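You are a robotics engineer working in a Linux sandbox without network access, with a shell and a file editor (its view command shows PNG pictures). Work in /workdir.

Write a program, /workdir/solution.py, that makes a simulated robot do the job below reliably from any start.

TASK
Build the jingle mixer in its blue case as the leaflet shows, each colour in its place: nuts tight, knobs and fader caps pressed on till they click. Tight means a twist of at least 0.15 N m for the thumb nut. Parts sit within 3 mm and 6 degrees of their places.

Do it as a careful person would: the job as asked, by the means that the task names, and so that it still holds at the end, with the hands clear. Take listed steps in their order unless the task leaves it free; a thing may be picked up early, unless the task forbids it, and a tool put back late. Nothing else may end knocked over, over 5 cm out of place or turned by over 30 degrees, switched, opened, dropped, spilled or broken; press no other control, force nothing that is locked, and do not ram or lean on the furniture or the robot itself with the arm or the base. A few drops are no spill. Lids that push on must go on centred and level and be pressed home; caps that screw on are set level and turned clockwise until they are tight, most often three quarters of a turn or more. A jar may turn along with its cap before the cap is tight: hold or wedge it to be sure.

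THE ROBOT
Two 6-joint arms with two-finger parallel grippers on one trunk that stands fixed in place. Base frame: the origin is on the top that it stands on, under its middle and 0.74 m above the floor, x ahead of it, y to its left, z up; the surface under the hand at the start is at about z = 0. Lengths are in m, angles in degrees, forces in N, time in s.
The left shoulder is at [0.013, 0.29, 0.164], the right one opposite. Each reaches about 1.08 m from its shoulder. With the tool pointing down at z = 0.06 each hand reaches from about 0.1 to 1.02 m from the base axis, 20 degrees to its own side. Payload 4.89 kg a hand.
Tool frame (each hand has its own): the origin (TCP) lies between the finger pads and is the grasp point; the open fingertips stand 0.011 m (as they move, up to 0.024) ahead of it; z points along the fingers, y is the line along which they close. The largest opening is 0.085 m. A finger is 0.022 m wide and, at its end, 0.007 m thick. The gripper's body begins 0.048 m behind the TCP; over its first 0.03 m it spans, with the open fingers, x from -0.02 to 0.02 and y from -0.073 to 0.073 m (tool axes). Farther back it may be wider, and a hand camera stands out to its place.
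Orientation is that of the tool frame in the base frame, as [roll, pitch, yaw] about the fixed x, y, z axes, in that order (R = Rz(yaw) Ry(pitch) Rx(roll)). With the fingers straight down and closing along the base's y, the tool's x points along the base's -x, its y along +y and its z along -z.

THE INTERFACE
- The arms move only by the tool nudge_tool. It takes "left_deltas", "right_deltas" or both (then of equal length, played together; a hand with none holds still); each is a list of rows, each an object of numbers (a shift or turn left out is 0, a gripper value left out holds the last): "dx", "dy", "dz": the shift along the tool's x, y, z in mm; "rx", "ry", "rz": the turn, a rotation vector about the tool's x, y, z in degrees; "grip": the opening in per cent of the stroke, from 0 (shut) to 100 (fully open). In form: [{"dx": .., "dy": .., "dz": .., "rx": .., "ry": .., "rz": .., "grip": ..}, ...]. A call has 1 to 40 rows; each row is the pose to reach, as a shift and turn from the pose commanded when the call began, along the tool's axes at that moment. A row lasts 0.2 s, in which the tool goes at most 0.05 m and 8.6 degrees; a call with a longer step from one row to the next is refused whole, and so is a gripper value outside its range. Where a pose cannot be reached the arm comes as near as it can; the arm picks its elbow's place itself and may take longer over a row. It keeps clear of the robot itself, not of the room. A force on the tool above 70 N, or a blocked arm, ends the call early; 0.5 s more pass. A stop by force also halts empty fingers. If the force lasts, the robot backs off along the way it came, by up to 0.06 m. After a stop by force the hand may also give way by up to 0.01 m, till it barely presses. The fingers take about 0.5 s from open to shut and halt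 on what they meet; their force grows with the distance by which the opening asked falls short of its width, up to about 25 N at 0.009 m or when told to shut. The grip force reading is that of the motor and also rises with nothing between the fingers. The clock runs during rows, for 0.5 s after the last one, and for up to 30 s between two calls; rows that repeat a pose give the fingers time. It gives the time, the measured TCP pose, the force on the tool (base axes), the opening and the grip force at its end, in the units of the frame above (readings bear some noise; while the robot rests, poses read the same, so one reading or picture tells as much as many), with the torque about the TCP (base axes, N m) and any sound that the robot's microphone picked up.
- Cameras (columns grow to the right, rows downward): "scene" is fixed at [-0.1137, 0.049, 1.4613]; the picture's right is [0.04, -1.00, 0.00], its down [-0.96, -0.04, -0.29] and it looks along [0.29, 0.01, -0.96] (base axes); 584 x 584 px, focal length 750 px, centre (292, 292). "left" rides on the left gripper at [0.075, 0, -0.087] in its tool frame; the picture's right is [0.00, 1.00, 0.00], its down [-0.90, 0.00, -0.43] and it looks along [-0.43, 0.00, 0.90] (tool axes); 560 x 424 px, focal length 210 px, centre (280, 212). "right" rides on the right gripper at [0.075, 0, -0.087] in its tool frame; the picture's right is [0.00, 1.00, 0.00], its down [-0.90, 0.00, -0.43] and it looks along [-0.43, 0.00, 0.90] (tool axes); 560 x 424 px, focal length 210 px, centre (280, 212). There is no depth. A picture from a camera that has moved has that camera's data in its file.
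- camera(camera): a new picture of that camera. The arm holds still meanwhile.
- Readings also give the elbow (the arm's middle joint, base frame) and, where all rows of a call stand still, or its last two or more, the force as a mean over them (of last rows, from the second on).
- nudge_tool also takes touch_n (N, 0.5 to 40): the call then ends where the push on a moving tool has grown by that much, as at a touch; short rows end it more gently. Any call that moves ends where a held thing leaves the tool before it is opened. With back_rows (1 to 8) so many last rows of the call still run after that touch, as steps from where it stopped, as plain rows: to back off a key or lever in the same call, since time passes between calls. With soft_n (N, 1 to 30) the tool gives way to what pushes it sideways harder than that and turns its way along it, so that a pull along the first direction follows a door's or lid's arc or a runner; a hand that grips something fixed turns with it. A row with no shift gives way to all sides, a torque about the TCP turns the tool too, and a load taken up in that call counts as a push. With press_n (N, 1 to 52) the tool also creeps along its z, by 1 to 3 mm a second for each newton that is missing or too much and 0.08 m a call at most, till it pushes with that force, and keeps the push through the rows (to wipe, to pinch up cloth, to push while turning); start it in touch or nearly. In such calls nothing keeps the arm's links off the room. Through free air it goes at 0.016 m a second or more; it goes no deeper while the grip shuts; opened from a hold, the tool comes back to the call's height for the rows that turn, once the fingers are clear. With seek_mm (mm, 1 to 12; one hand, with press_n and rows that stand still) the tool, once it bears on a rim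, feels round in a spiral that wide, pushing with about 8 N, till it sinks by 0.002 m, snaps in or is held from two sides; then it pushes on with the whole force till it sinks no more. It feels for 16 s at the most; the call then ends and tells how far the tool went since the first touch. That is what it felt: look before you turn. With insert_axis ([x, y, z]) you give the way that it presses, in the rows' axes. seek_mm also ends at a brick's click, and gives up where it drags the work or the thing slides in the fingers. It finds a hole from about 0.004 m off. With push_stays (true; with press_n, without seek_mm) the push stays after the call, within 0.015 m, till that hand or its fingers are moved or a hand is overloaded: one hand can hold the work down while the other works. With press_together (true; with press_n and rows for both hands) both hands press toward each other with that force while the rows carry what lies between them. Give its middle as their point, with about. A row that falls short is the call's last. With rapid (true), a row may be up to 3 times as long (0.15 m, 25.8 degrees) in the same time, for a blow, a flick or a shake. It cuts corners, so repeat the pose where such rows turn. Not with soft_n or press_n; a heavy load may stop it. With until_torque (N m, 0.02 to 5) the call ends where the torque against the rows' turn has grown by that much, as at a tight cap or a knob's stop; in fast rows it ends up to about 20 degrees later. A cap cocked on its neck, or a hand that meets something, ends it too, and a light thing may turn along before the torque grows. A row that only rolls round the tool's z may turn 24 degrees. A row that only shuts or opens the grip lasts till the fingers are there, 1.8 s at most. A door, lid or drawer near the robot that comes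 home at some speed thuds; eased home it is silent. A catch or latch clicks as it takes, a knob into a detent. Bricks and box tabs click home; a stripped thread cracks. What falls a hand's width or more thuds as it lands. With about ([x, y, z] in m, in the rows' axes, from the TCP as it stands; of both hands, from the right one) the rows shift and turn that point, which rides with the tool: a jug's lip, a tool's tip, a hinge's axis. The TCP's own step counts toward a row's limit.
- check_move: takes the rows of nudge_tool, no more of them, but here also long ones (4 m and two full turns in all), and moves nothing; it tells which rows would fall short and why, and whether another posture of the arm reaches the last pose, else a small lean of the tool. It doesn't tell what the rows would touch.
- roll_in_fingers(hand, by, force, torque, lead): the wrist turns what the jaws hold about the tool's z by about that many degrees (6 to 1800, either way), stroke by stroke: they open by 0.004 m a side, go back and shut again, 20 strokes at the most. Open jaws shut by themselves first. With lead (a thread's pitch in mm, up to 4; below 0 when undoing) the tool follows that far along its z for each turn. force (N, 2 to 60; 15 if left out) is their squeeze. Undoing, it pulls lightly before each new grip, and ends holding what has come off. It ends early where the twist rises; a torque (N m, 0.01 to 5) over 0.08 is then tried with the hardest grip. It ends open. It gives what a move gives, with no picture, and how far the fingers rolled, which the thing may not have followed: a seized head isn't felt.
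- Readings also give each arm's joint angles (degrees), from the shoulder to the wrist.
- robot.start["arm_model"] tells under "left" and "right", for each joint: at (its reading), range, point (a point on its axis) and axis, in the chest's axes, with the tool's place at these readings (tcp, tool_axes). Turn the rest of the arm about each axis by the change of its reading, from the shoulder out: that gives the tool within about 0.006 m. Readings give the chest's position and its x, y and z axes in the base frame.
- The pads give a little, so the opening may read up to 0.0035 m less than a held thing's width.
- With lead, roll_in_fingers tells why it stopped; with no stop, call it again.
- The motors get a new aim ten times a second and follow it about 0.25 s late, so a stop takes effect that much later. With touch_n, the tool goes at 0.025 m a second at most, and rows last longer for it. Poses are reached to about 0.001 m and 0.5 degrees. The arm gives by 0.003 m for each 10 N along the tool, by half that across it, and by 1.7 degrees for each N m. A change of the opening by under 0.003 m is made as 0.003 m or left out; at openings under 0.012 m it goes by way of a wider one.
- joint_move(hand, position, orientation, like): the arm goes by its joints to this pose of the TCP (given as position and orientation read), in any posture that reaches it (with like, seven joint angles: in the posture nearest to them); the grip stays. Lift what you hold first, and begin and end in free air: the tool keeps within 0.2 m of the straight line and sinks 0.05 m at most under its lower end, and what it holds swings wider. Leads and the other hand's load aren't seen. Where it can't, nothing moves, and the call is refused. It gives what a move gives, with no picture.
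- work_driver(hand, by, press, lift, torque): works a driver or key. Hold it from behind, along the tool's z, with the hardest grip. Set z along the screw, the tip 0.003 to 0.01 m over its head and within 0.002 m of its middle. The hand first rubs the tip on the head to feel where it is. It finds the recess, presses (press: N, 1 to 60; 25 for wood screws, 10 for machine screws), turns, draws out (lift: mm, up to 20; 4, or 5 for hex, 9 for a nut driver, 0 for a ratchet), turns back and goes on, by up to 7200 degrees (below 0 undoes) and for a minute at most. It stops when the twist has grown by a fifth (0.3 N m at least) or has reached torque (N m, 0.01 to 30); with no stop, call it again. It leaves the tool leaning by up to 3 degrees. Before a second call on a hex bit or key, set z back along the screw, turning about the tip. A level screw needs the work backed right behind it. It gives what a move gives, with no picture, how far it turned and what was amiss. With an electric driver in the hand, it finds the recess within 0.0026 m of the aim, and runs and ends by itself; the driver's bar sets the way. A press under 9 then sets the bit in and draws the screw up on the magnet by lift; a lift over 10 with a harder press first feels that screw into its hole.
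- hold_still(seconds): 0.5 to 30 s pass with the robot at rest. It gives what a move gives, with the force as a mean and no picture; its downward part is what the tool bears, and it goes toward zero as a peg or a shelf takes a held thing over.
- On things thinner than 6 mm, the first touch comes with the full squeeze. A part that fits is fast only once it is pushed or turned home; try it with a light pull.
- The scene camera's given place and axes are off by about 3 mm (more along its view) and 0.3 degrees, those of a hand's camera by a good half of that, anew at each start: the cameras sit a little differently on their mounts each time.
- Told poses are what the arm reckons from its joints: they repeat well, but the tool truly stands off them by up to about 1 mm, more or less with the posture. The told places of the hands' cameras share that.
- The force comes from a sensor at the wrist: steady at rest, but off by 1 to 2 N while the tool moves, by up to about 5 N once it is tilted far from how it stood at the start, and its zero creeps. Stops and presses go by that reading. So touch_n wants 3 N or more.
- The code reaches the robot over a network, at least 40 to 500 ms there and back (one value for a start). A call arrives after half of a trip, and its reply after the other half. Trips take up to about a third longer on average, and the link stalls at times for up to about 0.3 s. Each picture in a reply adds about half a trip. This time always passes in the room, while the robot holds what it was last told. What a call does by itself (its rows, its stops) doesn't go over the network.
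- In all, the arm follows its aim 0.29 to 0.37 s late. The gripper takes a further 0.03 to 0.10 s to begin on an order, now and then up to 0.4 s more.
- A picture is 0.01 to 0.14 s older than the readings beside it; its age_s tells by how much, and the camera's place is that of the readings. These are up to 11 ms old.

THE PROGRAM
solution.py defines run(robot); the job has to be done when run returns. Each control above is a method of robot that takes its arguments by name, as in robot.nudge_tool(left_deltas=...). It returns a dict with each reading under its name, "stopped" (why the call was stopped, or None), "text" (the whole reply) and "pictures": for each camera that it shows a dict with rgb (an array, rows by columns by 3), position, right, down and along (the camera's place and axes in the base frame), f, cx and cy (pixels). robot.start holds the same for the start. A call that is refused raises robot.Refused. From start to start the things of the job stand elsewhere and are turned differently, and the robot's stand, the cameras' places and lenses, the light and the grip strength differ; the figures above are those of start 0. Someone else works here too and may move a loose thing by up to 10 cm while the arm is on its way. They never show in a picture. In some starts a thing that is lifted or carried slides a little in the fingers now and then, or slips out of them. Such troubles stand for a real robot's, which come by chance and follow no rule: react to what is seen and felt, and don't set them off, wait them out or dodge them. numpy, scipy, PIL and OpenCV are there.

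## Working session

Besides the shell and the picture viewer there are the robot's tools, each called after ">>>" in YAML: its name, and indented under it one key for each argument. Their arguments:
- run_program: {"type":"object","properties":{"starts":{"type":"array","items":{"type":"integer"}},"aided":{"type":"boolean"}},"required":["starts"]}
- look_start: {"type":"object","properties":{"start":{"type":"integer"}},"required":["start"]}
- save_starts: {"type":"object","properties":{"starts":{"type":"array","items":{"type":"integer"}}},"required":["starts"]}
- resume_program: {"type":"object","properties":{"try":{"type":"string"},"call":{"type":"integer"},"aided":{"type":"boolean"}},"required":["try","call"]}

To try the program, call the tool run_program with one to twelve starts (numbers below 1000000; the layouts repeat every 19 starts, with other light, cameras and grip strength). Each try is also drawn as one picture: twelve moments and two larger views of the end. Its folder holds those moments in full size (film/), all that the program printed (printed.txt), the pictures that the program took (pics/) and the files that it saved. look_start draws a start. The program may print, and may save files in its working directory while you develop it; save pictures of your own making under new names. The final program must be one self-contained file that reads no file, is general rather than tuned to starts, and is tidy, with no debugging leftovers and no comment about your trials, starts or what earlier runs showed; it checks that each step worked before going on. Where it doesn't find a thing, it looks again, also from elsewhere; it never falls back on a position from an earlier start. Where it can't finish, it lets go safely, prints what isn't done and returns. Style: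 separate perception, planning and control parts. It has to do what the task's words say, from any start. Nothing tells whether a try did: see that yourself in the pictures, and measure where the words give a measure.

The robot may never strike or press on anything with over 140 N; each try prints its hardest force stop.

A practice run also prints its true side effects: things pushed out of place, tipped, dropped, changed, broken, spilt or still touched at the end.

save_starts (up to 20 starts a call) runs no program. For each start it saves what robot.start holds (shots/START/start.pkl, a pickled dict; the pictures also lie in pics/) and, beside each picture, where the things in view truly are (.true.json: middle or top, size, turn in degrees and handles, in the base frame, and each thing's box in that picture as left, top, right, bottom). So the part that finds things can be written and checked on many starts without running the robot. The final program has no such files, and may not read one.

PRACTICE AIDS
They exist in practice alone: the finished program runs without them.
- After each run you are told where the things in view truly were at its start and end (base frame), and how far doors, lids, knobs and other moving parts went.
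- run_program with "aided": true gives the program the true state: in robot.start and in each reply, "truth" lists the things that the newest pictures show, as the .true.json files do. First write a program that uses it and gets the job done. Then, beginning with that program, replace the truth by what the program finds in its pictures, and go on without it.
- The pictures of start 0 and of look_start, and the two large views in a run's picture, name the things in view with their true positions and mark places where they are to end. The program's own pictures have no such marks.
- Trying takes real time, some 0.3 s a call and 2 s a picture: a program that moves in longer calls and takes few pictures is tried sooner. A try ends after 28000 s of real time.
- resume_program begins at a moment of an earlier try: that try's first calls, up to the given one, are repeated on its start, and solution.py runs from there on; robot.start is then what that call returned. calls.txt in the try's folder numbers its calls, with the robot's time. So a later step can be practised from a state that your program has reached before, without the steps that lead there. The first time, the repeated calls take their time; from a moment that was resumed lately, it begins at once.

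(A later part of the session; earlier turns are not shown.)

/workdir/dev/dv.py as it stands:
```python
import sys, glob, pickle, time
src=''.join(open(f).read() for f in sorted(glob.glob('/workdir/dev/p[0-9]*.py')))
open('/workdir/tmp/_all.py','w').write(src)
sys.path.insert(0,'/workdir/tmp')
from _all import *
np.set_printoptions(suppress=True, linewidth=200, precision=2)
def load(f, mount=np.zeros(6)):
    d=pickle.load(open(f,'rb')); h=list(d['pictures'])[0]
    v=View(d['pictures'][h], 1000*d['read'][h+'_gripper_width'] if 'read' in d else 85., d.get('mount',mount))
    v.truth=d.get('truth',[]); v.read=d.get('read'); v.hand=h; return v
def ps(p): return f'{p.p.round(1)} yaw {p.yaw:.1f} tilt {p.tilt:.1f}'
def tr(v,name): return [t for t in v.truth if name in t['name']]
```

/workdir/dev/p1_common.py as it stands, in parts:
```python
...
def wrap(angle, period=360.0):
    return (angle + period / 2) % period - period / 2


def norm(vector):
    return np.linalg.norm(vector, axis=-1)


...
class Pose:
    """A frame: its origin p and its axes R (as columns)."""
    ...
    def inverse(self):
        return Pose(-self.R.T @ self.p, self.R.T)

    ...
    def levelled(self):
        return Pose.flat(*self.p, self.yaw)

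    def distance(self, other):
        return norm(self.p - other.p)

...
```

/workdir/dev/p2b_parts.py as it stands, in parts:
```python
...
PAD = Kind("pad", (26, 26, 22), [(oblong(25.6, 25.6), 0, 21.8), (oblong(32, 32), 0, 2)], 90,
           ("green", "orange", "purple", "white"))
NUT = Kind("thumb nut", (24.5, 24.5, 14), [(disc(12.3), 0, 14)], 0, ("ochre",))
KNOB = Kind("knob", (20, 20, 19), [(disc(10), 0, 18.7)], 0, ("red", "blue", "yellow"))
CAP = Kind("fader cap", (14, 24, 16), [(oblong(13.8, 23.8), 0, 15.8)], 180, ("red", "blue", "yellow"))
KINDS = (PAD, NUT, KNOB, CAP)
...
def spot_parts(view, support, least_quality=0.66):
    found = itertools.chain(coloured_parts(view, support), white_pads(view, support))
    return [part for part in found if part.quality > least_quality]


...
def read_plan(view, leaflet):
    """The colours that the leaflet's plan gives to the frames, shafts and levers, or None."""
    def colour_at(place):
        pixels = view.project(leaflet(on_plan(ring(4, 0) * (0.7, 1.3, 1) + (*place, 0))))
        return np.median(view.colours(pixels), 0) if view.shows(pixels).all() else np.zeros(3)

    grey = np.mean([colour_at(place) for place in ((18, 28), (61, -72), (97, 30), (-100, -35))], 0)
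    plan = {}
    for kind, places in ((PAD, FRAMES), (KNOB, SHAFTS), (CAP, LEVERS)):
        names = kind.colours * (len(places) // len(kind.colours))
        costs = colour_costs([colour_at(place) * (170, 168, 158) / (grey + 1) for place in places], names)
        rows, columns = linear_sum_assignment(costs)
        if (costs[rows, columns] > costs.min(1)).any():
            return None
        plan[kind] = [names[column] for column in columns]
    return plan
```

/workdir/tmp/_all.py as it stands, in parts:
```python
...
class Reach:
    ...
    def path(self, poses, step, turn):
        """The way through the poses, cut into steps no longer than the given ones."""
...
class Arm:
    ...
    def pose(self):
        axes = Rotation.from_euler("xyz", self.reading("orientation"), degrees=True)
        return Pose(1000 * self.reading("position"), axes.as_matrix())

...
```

```bash
cd /workdir; python3 - <<'EOF'
s=open('dev/p2b_parts.py').read()
s=s.replace('''        if (costs[rows, columns] > costs.min(1)).any():
            return None
''','''        regret = costs[:, columns] - costs[rows, columns][:, None]
        if any(names[columns[i]] != names[columns[j]] and regret[i, j] + regret[j, i] < 0.1
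               for i, j in itertools.combinations(rows, 2)):
            return None
''')
open('dev/p2b_parts.py','w').write(s)
EOF
cat > tmp/t6.py <<'EOF'
import sys; sys.path.insert(0,'/workdir/dev')
from dv import *
import collections
W=pickle.load(open('tmp/W.pkl','rb'))
Q=collections.defaultdict(list); OUT={}
for s in range(1,20):
    w=W[s]; tray=Pose(*w['tray']).inverse(); case=Pose(*w['case']).inverse(); leaf=Pose(*w['leaf']).levelled().inverse()
    def support(p):
        if (abs(case(p)[:2])<(140,90)).all() or (abs(leaf(p)[0])<215 and leaf(p)[1]>0) or not(-130<p[0]<620 and -520<p[1]<150): return None
        return 4. if (abs(tray(p)[:2])<(135,125)).all() else 0.
    G=[]; t0=time.time()
    for i in (1,2,3,4):
        v=load(f'survey/{s}/R{i}.pkl',w['mount'])
        for p in spot_parts(v,support,0.5):
            if norm(p.pose.p[:2]-v.pose.p[:2])>240: continue
            g=[g for g in G if g[0].pose.distance(p.pose)<12]
            if g: g[0].append(p)
            else: G.append([p])
    C=collections.Counter(); notes=[]; OUT[s]=[]
    for g in G:
        b=max(g,key=lambda p:p.quality); k=(b.kind.name[-3:],b.colour)
        if b.quality>0.7: C[k]+=1; Q[k]+=[(p.quality,p.pose.distance(b.pose),abs(wrap(p.pose.yaw-b.pose.yaw,b.kind.symmetry or 1e-3))) for p in g if p.kind is b.kind]; OUT[s].append((b.kind.name,b.colour,b.pose.p,b.pose.yaw))
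        if b.quality<=0.7 or len({(p.kind,p.colour) for p in g})>1: notes.append((b.pose.p[:2].round().tolist(),[f'{p.kind.name[-3:]}{p.colour[:2]}{p.quality:.2f}' for p in g]))
    exp={(k.name[-3:],c):{PAD:1,NUT:4,KNOB:2,CAP:1}[k] for k in KINDS for c in k.colours}
    print(s,round(time.time()-t0,1),{k:C[k]-n for k,n in exp.items() if C[k]!=n},*notes)
for k,a in Q.items(): a=np.array(a); print(k,np.percentile(a[:,0],[0,5,50]),np.percentile(a[:,1],[90,100]),np.percentile(a[:,2],[90,100]))
pickle.dump(OUT,open('tmp/parts.pkl','wb'))
EOF
python3 tmp/t6.py
```

```text
1 1.9 {('pad', 'green'): -1, ('pad', 'white'): -1, ('nut', 'ochre'): -1, ('nob', 'red'): -1, ('nob', 'blue'): -1, ('cap', 'blue'): -1} ([488.0, -110.0], ['capre0.59']) ([373.0, -95.0], ['nutoc0.68', 'nutoc0.69', 'nutoc0.67']) ([374.0, -285.0], ['nutoc0.70', 'nobye0.59', 'nutoc0.74']) ([374.0, -203.0], ['nutoc0.73', 'capye0.64', 'nutoc0.72']) ([335.0, -69.0], ['nutoc0.79', 'nobye0.68', 'capye0.68']) ([436.0, -223.0], ['padgr0.67', 'padgr0.65']) ([511.0, -258.0], ['capbl0.65']) ([85.0, -55.0], ['capbl0.58', 'capbl0.64'])
2 1.9 {('pad', 'white'): -1} ([376.0, -93.0], ['nutoc0.74', 'nutoc0.73', 'capye0.70']) ([376.0, -287.0], ['nutoc0.76', 'capye0.55', 'nutoc0.74']) ([320.0, -240.0], ['padwh0.53'])
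3 1.8 {('pad', 'white'): -1} ([429.0, -198.0], ['nutoc0.80', 'capye0.71', 'nutoc0.73']) ([375.0, -144.0], ['nutoc0.77', 'nutoc0.76', 'capye0.67'])
4 1.7 {('pad', 'white'): -1, ('nob', 'blue'): -1, ('cap', 'blue'): -1} ([312.0, -133.0], ['nutoc0.84', 'nutoc0.72', 'nutoc0.77', 'capye0.65']) ([142.0, -127.0], ['capbl0.69', 'capbl0.62', 'capbl0.70']) ([92.0, -75.0], ['nobbl0.59', 'nobbl0.64'])
5 1.7 {('pad', 'white'): -1} ([340.0, -206.0], ['nutoc0.94', 'capye0.63', 'nutoc0.77', 'nutoc0.71']) ([323.0, -286.0], ['nutoc0.79', 'capye0.65', 'nutoc0.78', 'nutoc0.73']) ([382.0, -159.0], ['padwh0.53'])
6 1.4 {('pad', 'white'): -1, ('nob', 'blue'): -1, ('cap', 'blue'): -1} ([277.0, -208.0], ['capye0.53', 'nutoc0.77', 'nutoc0.79', 'nutoc0.75']) ([277.0, -272.0], ['nobye0.68', 'nutoc0.72', 'nutoc0.82', 'nutoc0.76']) ([337.0, -208.0], ['padwh0.53']) ([68.0, -161.0], ['capbl0.64', 'capbl0.59']) ([-27.0, -169.0], ['capbl0.58', 'capbl0.55']) ([435.0, -210.0], ['padwh0.53']) ([41.0, -2.0], ['padwh0.53'])
7 1.7 {('pad', 'white'): -1, ('cap', 'red'): -1} ([354.0, -233.0], ['nutoc0.89', 'capye0.68', 'nutoc0.79', 'capye0.67']) ([348.0, -41.0], ['nutoc0.75', 'nutoc0.74', 'capye0.69']) ([275.0, -286.0], ['nutoc0.70', 'capye0.65', 'nutoc0.77', 'nutoc0.73']) ([30.0, -200.0], ['capre0.69', 'capre0.68'])
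8 1.9 {('pad', 'green'): -1, ('pad', 'white'): -1, ('nut', 'ochre'): -1} ([479.0, -129.0], ['capye0.59']) ([395.0, -236.0], ['nutoc0.73', 'capye0.67', 'nutoc0.72']) ([387.0, -92.0], ['nutoc0.73', 'nutoc0.71', 'capye0.67']) ([518.0, -238.0], ['padgr0.62'])
9 1.9 {('pad', 'purple'): -1, ('pad', 'white'): -1, ('nut', 'ochre'): -2, ('cap', 'blue'): -1} ([374.0, -139.0], ['nutoc0.69', 'capye0.56', 'nutoc0.67']) ([324.0, -333.0], ['capye0.53', 'nutoc0.65']) ([316.0, -219.0], ['nutoc0.93', 'capye0.63', 'nutoc0.73', 'nutoc0.69']) ([385.0, -335.0], ['padpu0.69']) ([52.0, -57.0], ['capbl0.62', 'capbl0.52'])
10 2.1 {('pad', 'green'): -1, ('pad', 'white'): -1, ('cap', 'red'): -1, ('cap', 'blue'): -1} ([268.0, -90.0], ['nobre0.75', 'nobre0.67', 'nobre0.64', 'capre0.65']) ([335.0, -233.0], ['nutoc0.80', 'capye0.55', 'nutoc0.71', 'capye0.60']) ([325.0, -93.0], ['nutoc0.72', 'capye0.63', 'capye0.61']) ([325.0, -158.0], ['nutoc0.81', 'nobye0.56', 'nutoc0.70', 'nutoc0.65']) ([325.0, -287.0], ['nutoc0.75', 'capye0.63', 'nutoc0.73', 'nutoc0.71']) ([398.0, -184.0], ['padgr0.65', 'padgr0.65', 'padgr0.67']) ([158.0, -110.0], ['capbl0.62', 'capbl0.67', 'capbl0.51']) ([12.0, -275.0], ['capre0.67', 'capre0.65'])
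11 1.6 {('pad', 'white'): -1} ([433.0, -148.0], ['nutoc0.71', 'capye0.65']) ([385.0, -200.0], ['nutoc0.74', 'capye0.63', 'nutoc0.73'])
12 1.5 {('pad', 'white'): -1, ('cap', 'blue'): -1, ('cap', 'yellow'): -1} ([326.0, -335.0], ['nutoc0.76', 'capye0.60']) ([145.0, -345.0], ['capye0.66']) ([122.0, -153.0], ['capbl0.60', 'capbl0.59'])
13 1.8 {('pad', 'white'): -1} ([418.0, -82.0], ['capye0.62', 'nutoc0.71'])
14 1.8 {('pad', 'white'): -1} ([325.0, -194.0], ['nutoc0.90', 'nutoc0.75', 'nutoc0.77', 'capye0.66'])
15 1.9 {('pad', 'white'): -1, ('nob', 'blue'): -1, ('cap', 'blue'): -1} ([35.0, -90.0], ['capbl0.58', 'capbl0.57']) ([-33.0, -94.0], ['nobbl0.64'])
16 1.8 {('pad', 'white'): -1, ('nob', 'blue'): -1} ([338.0, -243.0], ['nutoc0.93', 'capye0.63', 'nutoc0.76', 'nutoc0.72']) ([81.0, -165.0], ['nobbl0.64', 'nobbl0.68'])
17 1.9 {('pad', 'white'): -1, ('nut', 'ochre'): -1, ('cap', 'blue'): -1} ([515.0, -316.0], ['nobye0.61']) ([380.0, -183.0], ['nutoc0.74', 'capye0.65', 'nutoc0.72']) ([367.0, -258.0], ['nutoc0.78', 'capye0.62', 'nutoc0.75']) ([73.0, -195.0], ['capbl0.56', 'capbl0.67'])
18 1.8 {('pad', 'white'): -1} ([389.0, -189.0], ['nutoc0.83', 'capye0.69', 'nutoc0.74']) ([304.0, -120.0], ['nutoc0.79', 'nutoc0.78', 'nutoc0.76', 'capye0.61'])
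19 2.0 {('pad', 'green'): -1, ('pad', 'white'): -1, ('nob', 'red'): -2, ('nob', 'blue'): -1, ('cap', 'blue'): -1} ([456.0, -236.0], ['nobre0.67']) ([266.0, -99.0], ['nobre0.64', 'nobre0.68', 'nobre0.65', 'nobre0.66']) ([436.0, -179.0], ['nutoc0.81', 'capye0.68', 'nutoc0.79']) ([312.0, -143.0], ['nutoc0.79', 'nobye0.51', 'capye0.59', 'nutoc0.65']) ([373.0, -208.0], ['padgr0.66', 'padgr0.62', 'padgr0.66']) ([111.0, -115.0], ['nobbl0.51', 'capbl0.53']) ([103.0, -39.0], ['capbl0.54'])
('nob', 'red') [0.64 0.68 0.77] [1.65 3.16] [0. 0.]
('pad', 'orange') [0.73 0.75 0.89] [1.12 1.53] [1.79 3.  ]
('nut', 'ochre') [0.65 0.7  0.75] [2.19 4.35] [0. 0.]
('nob', 'yellow') [0.68 0.73 0.82] [1.02 2.48] [0. 0.]
('nob', 'blue') [0.55 0.64 0.77] [1.85 5.38] [0. 0.]
('pad', 'purple') [0.64 0.66 0.79] [1.26 1.65] [ 5.71 10.47]
('cap', 'red') [0.58 0.66 0.75] [1.33 2.15] [ 7.72 19.21]
('cap', 'yellow') [0.67 0.71 0.82] [1.5  2.64] [4.02 6.89]
('pad', 'green') [0.62 0.69 0.75] [1.15 1.48] [3.44 6.34]
('cap', 'blue') [0.56 0.6  0.75] [2.27 3.13] [13.44 19.85]
```

```bash
cd /workdir; ls; ls dev tmp runs; wc -l dev/*; cat dev/p1_common.py dev/p2a_views.py
```

```text
dev
pics
runs
shots
solution.py
start0
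survey
tmp
dev:
ba.py
cam.py
dbg.py
dv.py
lg.sh
lib0.py
lib1.py
mk.sh
p1_common.py
p2a_views.py
p2b_parts.py
p3a_reach.py
p4a_control.py
vw.py

runs:
002_start1
003_start0
004_start0
005_start0
006_start0
007_start0
008_start1
008_start2
008_start3
008_start4
008_start5
008_start6
008_start7
008_start8
008_start9
009_start10
009_start11
009_start12
009_start13
009_start14
009_start15
009_start16
009_start17
009_start18
009_start19
010_start19
011_start19
012_start0
013_start0
014_start0
015_start0
016_start0
017_start0
018_start0
019_start0
020_start0
021_start0
022_start0
023_start0
024_start0

tmp:
W.pkl
_all.py
a.png
b.png
ba1.py
ba2.py
e1.py
e2.py
e3.py
e4.py
e5.py
e6.py
e7.py
e8.py
grid.py
leaf.pkl
m0.png
m1.png
m2.png
m3.png
mont.py
o.py
parts.pkl
t1.py
t2.py
t3.py
t4.py
t5.py
t6.py
tr.py
   46 dev/ba.py
   27 dev/cam.py
   41 dev/dbg.py
   12 dev/dv.py
    3 dev/lg.sh
   41 dev/lib0.py
   47 dev/lib1.py
    2 dev/mk.sh
  117 dev/p1_common.py
  347 dev/p2a_views.py
  237 dev/p2b_parts.py
   59 dev/p3a_reach.py
   86 dev/p4a_control.py
   13 dev/vw.py
 1078 total
"""Builds the jingle mixer in its blue case, as the leaflet beside it shows.

The file has five parts: measures, perception, planning, control and the job itself.
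Lengths are in mm and angles in degrees. The case, the board and the panel share one set of
axes: u along the long side, v away from the FRONT wall, z up.
"""
import itertools
import math
from dataclasses import dataclass, field

import cv2
import numpy as np
from scipy import fft
from scipy.ndimage import map_coordinates
from scipy.optimize import least_squares, linear_sum_assignment
from scipy.spatial.transform import Rotation

# ======================================================================================
# Measures and geometry
# ======================================================================================

UP = np.array([0.0, 0.0, 1.0])

CASE_SIZE, RIM_Z = (270.0, 170.0), 33.8
BOARD_SIZE, BOARD_Z = (259.0, 159.0), 22.4
PANEL_SIZE, PANEL_Z = (270.0, 170.0), 37.1
RACK_Z = 18.5
STUDS, STUD_Z = [(-117.0, -67.0), (117.0, 67.0), (-117.0, 67.0), (117.0, -67.0)], 46.0
COLUMNS = (-80.0, -42.0, -4.0)
SHAFTS, SHAFT_Z = [(u, v) for v in (50.0, 10.0) for u in COLUMNS], 50.5
LEVERS, LEVER_Z = [(u, -52.0) for u in COLUMNS], 47.0
SLOT_V = -38.0
FRAMES = [(40.0, -4.0), (82.0, -4.0), (40.0, -46.0), (82.0, -46.0)]
METER = (55.0, 50.0)
HANDLE_U, HANDLE_SIZE = 119.0, (9.0, 50.0, 22.0)
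TRAY_SIZE, TRAY_RIM_Z, TRAY_FLOOR_Z = (270.0, 250.0), 12.0, 4.0
LEAFLET_SIZE, PLAN_MIDDLE, PLAN_SCALE = (420.0, 300.0), (134.3, 45.6, 0.0), 0.4013


def rotation(vector):
    return Rotation.from_rotvec(np.asarray(vector, float), degrees=True).as_matrix()


def rotation_vector(matrix):
    return Rotation.from_matrix(matrix).as_rotvec(degrees=True)


def turn_z(angle):
    c, s = math.cos(math.radians(angle)), math.sin(math.radians(angle))
    return np.array([[c, -s, 0.0], [s, c, 0.0], [0.0, 0.0, 1.0]])


def wrap(angle, period=360.0):
    return (angle + period / 2) % period - period / 2


def norm(vector):
    return np.linalg.norm(vector, axis=-1)


def unit(vector):
    return vector / np.maximum(norm(vector), 1e-9)[..., None]


class Pose:
    """A frame: its origin p and its axes R (as columns)."""

    def __init__(self, p, R=None):
        self.p = np.array(p, float)
        self.R = np.eye(3) if R is None else np.array(R, float)

    @staticmethod
    def flat(x, y, z, yaw=0.0):
        return Pose((x, y, z), turn_z(yaw))

    def __matmul__(self, other):
        return Pose(self.p + self.R @ other.p, self.R @ other.R)

    def __call__(self, points):
        return np.asarray(points, float) @ self.R.T + self.p

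    def inverse(self):
        return Pose(-self.R.T @ self.p, self.R.T)

    def shifted(self, shift):
        return Pose(self.p + shift, self.R)

    def raised(self, height):
        return self.shifted(height * UP)

    def at_height(self, z):
        return self.raised(z - self.p[2])

    def nudged(self, step):
        """Shifted by step[:3] and turned about its origin by step[3:], both in the outer axes."""
        return Pose(self.p + step[:3], rotation(step[3:]) @ self.R)

    def levelled(self):
        return Pose.flat(*self.p, self.yaw)

    def distance(self, other):
        return norm(self.p - other.p)

    def angle(self, other):
        return norm(rotation_vector(self.R.T @ other.R))

    @property
    def yaw(self):
        return math.degrees(math.atan2(self.R[1, 0], self.R[0, 0]))

    @property
    def tilt(self):
        return math.degrees(math.acos(np.clip(self.R[2, 2], -1, 1)))


LEAFLET_LEAN = Pose((0, 0, 0), rotation((60, 0, 0)))

# ======================================================================================
# Perception: pictures and edge fitting
# ======================================================================================

# The lower edge of the gripper in its own camera's picture (one half, as columns from the side
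# and rows from the bottom), at three openings.
GRIPPER_OUTLINES = {
    0.0: [(72, 0), (190, 130), (215, 144), (245, 146), (255, 152), (262, 183), (269, 193),
          (280, 193), (280, 165), (280, 115), (280, 72), (280, 72)],
    42.0: [(23, 0), (135, 130), (160, 141), (190, 143), (205, 150), (222, 182), (231, 191),
           (244, 191), (247, 165), (238, 115), (230, 72), (280, 72)],
    85.0: [(-12, 0), (70, 108), (95, 117), (125, 122), (150, 135), (172, 168), (188, 181),
           (204, 181), (208, 155), (186, 95), (190, 72), (280, 72)],
}
LUMA = np.array([0.3, 0.59, 0.11])
FLAT, LEVEL, FREE = (0, 1, 5), (0, 1, 2, 5), (0, 1, 2, 3, 4, 5)


def gripper_mask(shape, opening):
    """The pixels that the gripper covers, with a margin."""
    openings = sorted(GRIPPER_OUTLINES)
    outlines = np.array([GRIPPER_OUTLINES[o] for o in openings], float)
    outline = np.apply_along_axis(lambda values: np.interp(opening, openings, values), 0, outlines)
    mask = np.zeros(shape, np.uint8)
    cv2.fillPoly(mask, [np.vstack([outline, [(280, 0)]]).round().astype(np.int32)], 1)
    mask = cv2.dilate(mask | mask[:, ::-1], cv2.getStructuringElement(cv2.MORPH_ELLIPSE, (9, 9)))
    return mask[::-1] > 0


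class View:
    """A picture from a hand's camera. mount is the correction of that camera's told place."""

    def __init__(self, picture, opening, mount):
        self.rgb = np.asarray(picture["rgb"], np.float32)
        axes = np.array([picture["right"], picture["down"], picture["along"]], float).T
        self.told = Pose(1000 * np.array(picture["position"]), Rotation.from_matrix(axes).as_matrix())
        self.focal = picture["f"]
        self.middle = np.array([picture["cx"], picture["cy"]]) - 0.5
        self.free = ~gripper_mask(self.rgb.shape[:2], opening)
        self.free[:3] = self.free[-3:] = self.free[:, :3] = self.free[:, -3:] = False
        self.pose = self.told
        self.remount(mount)

    def remount(self, mount):
        self.pose = self.told @ Pose(mount[:3], rotation(mount[3:]))

    def project(self, points):
        local = (np.asarray(points, float) - self.pose.p) @ self.pose.R
        return self.middle + self.focal * local[..., :2] / np.maximum(local[..., 2:], 1.0)

    def rays(self, pixels):
        flat = (np.asarray(pixels, float) - self.middle) / self.focal
        return np.concatenate([flat, np.ones_like(flat[..., :1])], -1) @ self.pose.R.T

    def at_height(self, pixels, z):
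        rays = self.rays(pixels)
        return self.pose.p + rays * (z - self.pose.p[2]) / np.minimum(rays[..., 2:], -1e-3)

    def shows(self, pixels):
        rows, columns = self.free.shape
        index = np.round(pixels).astype(int)
        return self.free[index[..., 1].clip(0, rows - 1), index[..., 0].clip(0, columns - 1)]

    def colours(self, pixels):
        pixels = np.asarray(pixels, float)
        where = [pixels[..., 1], pixels[..., 0]]
        return np.stack([map_coordinates(self.rgb[..., k], where, order=1, mode="nearest")
                         for k in range(3)], -1)

    def resample(self, points):
        """The picture at a grid of points in space, and which of them it shows."""
        pixels = self.project(points).astype(np.float32)
        return cv2.remap(self.rgb, pixels, None, cv2.INTER_LINEAR), self.shows(pixels)


def plane_grid(pose, half_x, half_y, pitch):
    """Points in the xy plane of a frame: x grows with the column and y with the row."""
    x, y = np.meshgrid(np.arange(-half_x, half_x, pitch), np.arange(-half_y, half_y, pitch))
    return pose(np.stack([x, y, 0 * x], -1))


class Edges:
    """Samples of a thing's edges. Along `across`, the mix of colour channels `channel` falls.

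    `side` is 1 for an edge that is clean only when seen over the surface behind it, -1 for one that
    is clean only from the front, and 0 for any."""

    def __init__(self, points, along, across, channel, side=0):
        self.points, self.along, self.across = (np.array(a, float) for a in (points, along, across))
        self.channel = np.broadcast_to(np.array(channel, float), self.points.shape)
        self.side = np.broadcast_to(side, len(self.points))

    def seen_from(self, eye):
        return self.side * ((self.points - eye) * self.across).sum(1) >= 0

    def prepare(self, colours):
        return colours

    @staticmethod
    def join(groups):
        names = ("points", "along", "across", "channel", "side")
        return Edges(*(np.concatenate([getattr(group, name) for group in groups]) for name in names))

    @staticmethod
    def rectangle(centre, size, z, channel, side=0, pitch=4.0):
        points, across = [], []
        for axis, sign in itertools.product((0, 1), (-1, 1)):
            reach = size[1 - axis] / 2 - 2
            for offset in np.linspace(-reach, reach, max(2, round(size[1 - axis] / pitch))):
                point = np.array([*centre, z], float)
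                point[axis] += sign * size[axis] / 2
                point[1 - axis] += offset
                points.append(point)
                across.append(sign * np.eye(3)[axis])
        return Edges(points, np.cross(UP, across), across, channel, side)

    @staticmethod
    def circle(centre, radius, z, channel, side=0, count=12):
        angles = np.arange(count) * 2 * np.pi / count
        across = np.stack([np.cos(angles), np.sin(angles), 0 * angles], 1)
        return Edges(np.array([*centre, z]) + radius * across, np.cross(UP, across), across, channel, side)


@dataclass
class Matches:
    """Edge samples that were found in one view: where, and across which direction."""
    view: View
    points: np.ndarray
    pixels: np.ndarray
    normals: np.ndarray
    expected: int

    def errors(self, pose):
        return ((self.view.project(pose(self.points)) - self.pixels) * self.normals).sum(1)


def steepest(steps, offsets):
    """For each row of steps: the offset of its peak, the peak, and whether it is a true peak."""
    k = steps.argmax(1).clip(1, steps.shape[1] - 2)
    before, peak, after = (steps[np.arange(len(k)), k + i] for i in (-1, 0, 1))
    fraction = 0.5 * (before - after) / np.minimum(before - 2 * peak + after, -1e-9)
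    where = offsets[k] + (offsets[1] - offsets[0]) * fraction.clip(-1, 1)
    return where, peak, (peak >= before) & (peak >= after)


def match_edges(view, edges, pose, reach, least_step=7.0):
    """Looks for each edge sample within `reach` pixels of where the pose puts it."""
    points, along, across = pose(edges.points), edges.along @ pose.R.T, edges.across @ pose.R.T
    pixels = view.project(points)
    tangents = unit(view.project(points + 0.1 * along) - pixels)
    normals = tangents[:, ::-1] * (1, -1)
    normals *= np.sign(((view.project(points + 0.1 * across) - pixels) * normals).sum(1))[:, None]
    usable = view.shows(pixels) & edges.seen_from(pose.inverse()(view.pose.p))
    pixels, normals = pixels[usable], normals[usable]
    offsets = np.arange(-reach - 1.5, reach + 1.6, 0.5)
    colours = edges.prepare(view.colours(pixels[:, None] + offsets[:, None] * normals[:, None]))
    profile = (colours * edges.channel[usable, None]).sum(2)
    where, step, is_peak = steepest(profile[:, :-4] - profile[:, 4:], offsets[2:-2])
    pixels = pixels + where[:, None] * normals
    found = is_peak & (step > least_step) & view.shows(pixels)
    return Matches(view, edges.points[usable][found], pixels[found], normals[found], usable.sum())


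@dataclass
class Fit:
    """A fitted pose, the share of the edges in view that bear it out, and their number."""
    pose: Pose
    share: float
    count: int


def solve_pose(matches, pose, freedom, scale):
    def moved(values):
        step = np.zeros(6)
        step[list(freedom)] = values
        return pose.nudged(step)

    def errors(values):
        trial = moved(values)
        return np.concatenate([m.errors(trial) for m in matches] + [0.02 * values])

    return moved(least_squares(errors, np.zeros(len(freedom)), loss="cauchy", f_scale=scale, max_nfev=12).x)


def fit_edges(views, edges, pose, freedom, reaches=(6, 4, 2.5, 1.5)):
    matches = []
    for reach in reaches:
        matches = [match_edges(view, edges, pose, reach) for view in views]
        pose = solve_pose(matches, pose, freedom, reach / 4)
    count = int(sum((abs(m.errors(pose)) < 0.7).sum() for m in matches))
    return Fit(pose, count / max(sum(m.expected for m in matches), 1), count)


def search_edges(view, edges, plane, yaws, pitch=2.5, half=400.0):
    """For each yaw, the best score and pose of an edge model whose first edge lies in the plane."""
    grid = plane_grid(plane, half, half, pitch)
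    image, shown = view.resample(grid)
    channel, height = edges.channel[0], edges.points[0, 2]
    plain = cv2.GaussianBlur(image @ channel.astype(np.float32), (0, 0), 0.8)
    slope = cv2.Sobel(plain, -1, 1, 0, scale=-0.125) + 1j * cv2.Sobel(plain, -1, 0, 1, scale=-0.125)
    slope *= cv2.erode(shown.astype(np.uint8), np.ones((5, 5))) / (abs(slope) + 4)
    frequency = fft.fftfreq(len(slope)).astype(np.float32) ** 2
    spectrum = fft.fft2(slope) * np.exp(-28 * (frequency + frequency[:, None]))
    level = abs(edges.points[:, 2] - height) < 4
    signs = np.sign(edges.channel[level] @ channel)
    peaks = []
    for yaw in yaws:
        cells = np.round(edges.points[level] @ turn_z(yaw).T / pitch).astype(int)
        across = edges.across[level] @ turn_z(yaw).T
        template = np.zeros(slope.shape, np.complex64)
        np.add.at(template, (cells[:, 1], cells[:, 0]), signs * (across[:, 0] + 1j * across[:, 1]))
        score = fft.ifft2(spectrum * np.conj(fft.fft2(template))).real
        peak = np.unravel_index(score.argmax(), score.shape)
        peaks.append((score[peak], Pose(grid[peak], plane.R) @ Pose.flat(0, 0, -height, yaw)))
    return peaks


def distinct_best(peaks, wanted):
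    poses = []
    for _, pose in sorted(peaks, key=lambda peak: -peak[0]):
        if len(poses) < wanted and all(pose.distance(p) > 15 or pose.angle(p) > 10 for p in poses):
            poses.append(pose)
    return poses


def calibrate_mount(views, edges, pose):
    """The camera's true place on its hand, from views of one thing from several sides."""
    spread = np.array([1.5, 1.5, 2.5, 0.2, 0.2, 0.2])
    mount = np.zeros(6)
    for reach in (7, 4, 2, 1.5):
        matches = [match_edges(view, edges, pose, reach) for view in views]

        def errors(values):
            for view in views:
                view.remount(values[:6])
            misses = np.concatenate([m.errors(pose.nudged(values[6:])) for m in matches])
            return np.r_[misses / (1 + (4 * misses / reach) ** 2) ** 0.25, values[:6] / spread]

        values = least_squares(errors, np.r_[mount, np.zeros(6)]).x
        errors(values)
        mount, pose = values[:6], pose.nudged(values[6:])
    return mount


# ======================================================================================
# Perception: the large things
# ======================================================================================

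def case_edges():
    """The origin lies on the table, under the case's middle."""
    blue = (-1, 0, 1)
    return Edges.join([Edges.rectangle((0, 0), CASE_SIZE, RIM_Z, blue, side=1),
                       Edges.rectangle((0, 0), CASE_SIZE, 0, blue, side=-1, pitch=12)])


def board_edges():
    """The origin lies in the middle of the board's upper face."""
    green = np.array([-1.0, 1.0, 0.0])
    return Edges.join(
        [Edges.rectangle((0, 0), BOARD_SIZE, 0, green, pitch=6)]
        + [Edges.circle(stud, 3.5, 0, -green) for stud in STUDS]
        + [Edges.rectangle(frame, (33.4, 33.4), 3.5, green, side=-1) for frame in FRAMES]
        + [Edges.rectangle(frame, (33.4, 33.4), 0, green, side=1) for frame in FRAMES]
        + [Edges.rectangle((u, SLOT_V), (12, 52), 9, (1, 0, 0), side=1) for u in COLUMNS])


def panel_edges():
    """The origin lies in the middle of the plate's upper face."""
    pale = np.array([0.0, 0.3, 0.7])
    return Edges.join(
        [Edges.rectangle((0, 0), PANEL_SIZE, 0, pale, pitch=6)]
        + [Edges.circle(stud, 3.5, 0, -pale, count=8) for stud in STUDS]
        + [Edges.circle(shaft, 4.2, 0, -pale, count=8) for shaft in SHAFTS]
        + [Edges.rectangle((u, SLOT_V), (6.4, 43.4), 0, -pale) for u in COLUMNS]
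        + [Edges.rectangle(frame, (29.5, 29.5), 0, -pale) for frame in FRAMES]
        + [Edges.rectangle(METER, (48.5, 22.5), 0, -pale)]
        + [Edges.rectangle((u, 0), HANDLE_SIZE[:2], HANDLE_SIZE[2], -pale, side=1) for u in (-HANDLE_U, HANDLE_U)])


def tray_edges():
    """The tray of small parts. The origin lies on the table, under its middle."""
    return Edges.rectangle((0, 0), TRAY_SIZE, TRAY_RIM_Z, (-1, 0, 1), pitch=3)


def leaflet_edges():
    """The sheet and its plan. The origin is the middle of the lower edge, and y runs up the sheet."""
    pale = np.array([0.0, 0.0, 1.0])
    plan = Edges.join(
        [Edges.rectangle((0, 0), PANEL_SIZE, 0, -pale, pitch=10), Edges.rectangle(METER, (48.5, 22.5), 0, -pale)]
        + [Edges.circle(stud, 12.5, 0, -pale) for stud in STUDS]
        + [Edges.circle(shaft, 10, 0, -pale) for shaft in SHAFTS]
        + [Edges.rectangle((u, 0), HANDLE_SIZE[:2], 0, -pale) for u in (-HANDLE_U, HANDLE_U)])
    plan.points = on_plan(plan.points)
    return Edges.join([Edges.rectangle((0, LEAFLET_SIZE[1] / 2), LEAFLET_SIZE, 0, pale, pitch=8), plan])


def on_plan(points):
    """Where the leaflet's FROM ABOVE plan draws these points of the panel."""
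    return np.asarray(points, float) * PLAN_SCALE + PLAN_MIDDLE


@dataclass
class Large:
    """A large thing: its edges, the height at which to search for it and how it may lie."""
    name: str
    edges: Edges
    search_z: float
    yaws: range
    freedom: tuple
    least_share: float

    def track(self, view, pose, freedom=None):
        """Its pose near a known one, or None."""
        fit = fit_edges([view], self.edges, pose, freedom or self.freedom)
        return fit.pose if self.trusts(fit) else None

    def find(self, view, z=None):
        """Its pose anywhere in the view, or None."""
        planes = self.planes(view, z or self.search_z)
        peaks = [peak for plane in planes for peak in search_edges(view, self.edges, plane, self.yaws)]
        fits = [fit_edges([view], self.edges, guess, self.freedom, (7, 5, 4, 2.5, 1.5))
                for guess in distinct_best(peaks, 4)]
        best = max(filter(self.trusts, fits), key=lambda fit: fit.count, default=None)
        return best and best.pose

    def planes(self, view, z):
        return [Pose(view.at_height(view.middle - (0, 60), z))]

    def trusts(self, fit):
        return fit.share > self.least_share and fit.count > 90


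class Leaning(Large):
    """A sheet that stands on the table and leans back from the robot."""

    def planes(self, view, z):
        return [Pose.flat(view.pose.p[0] + ahead, view.pose.p[1], z, yaw) @ LEAFLET_LEAN
                for ahead in range(100, 380, 14) for yaw in range(-110, -69, 10)]


CASE = Large("case", case_edges(), RIM_Z, range(-180, 0, 2), LEVEL, 0.6)
BOARD = Large("circuit board", board_edges(), RACK_Z, range(-180, 180, 3), FREE, 0.55)
PANEL = Large("front panel", panel_edges(), RACK_Z, range(-180, 180, 3), FREE, 0.5)
TRAY = Large("tray", tray_edges(), TRAY_RIM_Z, range(-180, 0, 2), LEVEL, 0.55)
LEAFLET = Leaning("leaflet", leaflet_edges(), 5.0, range(1), LEVEL, 0.55)
```

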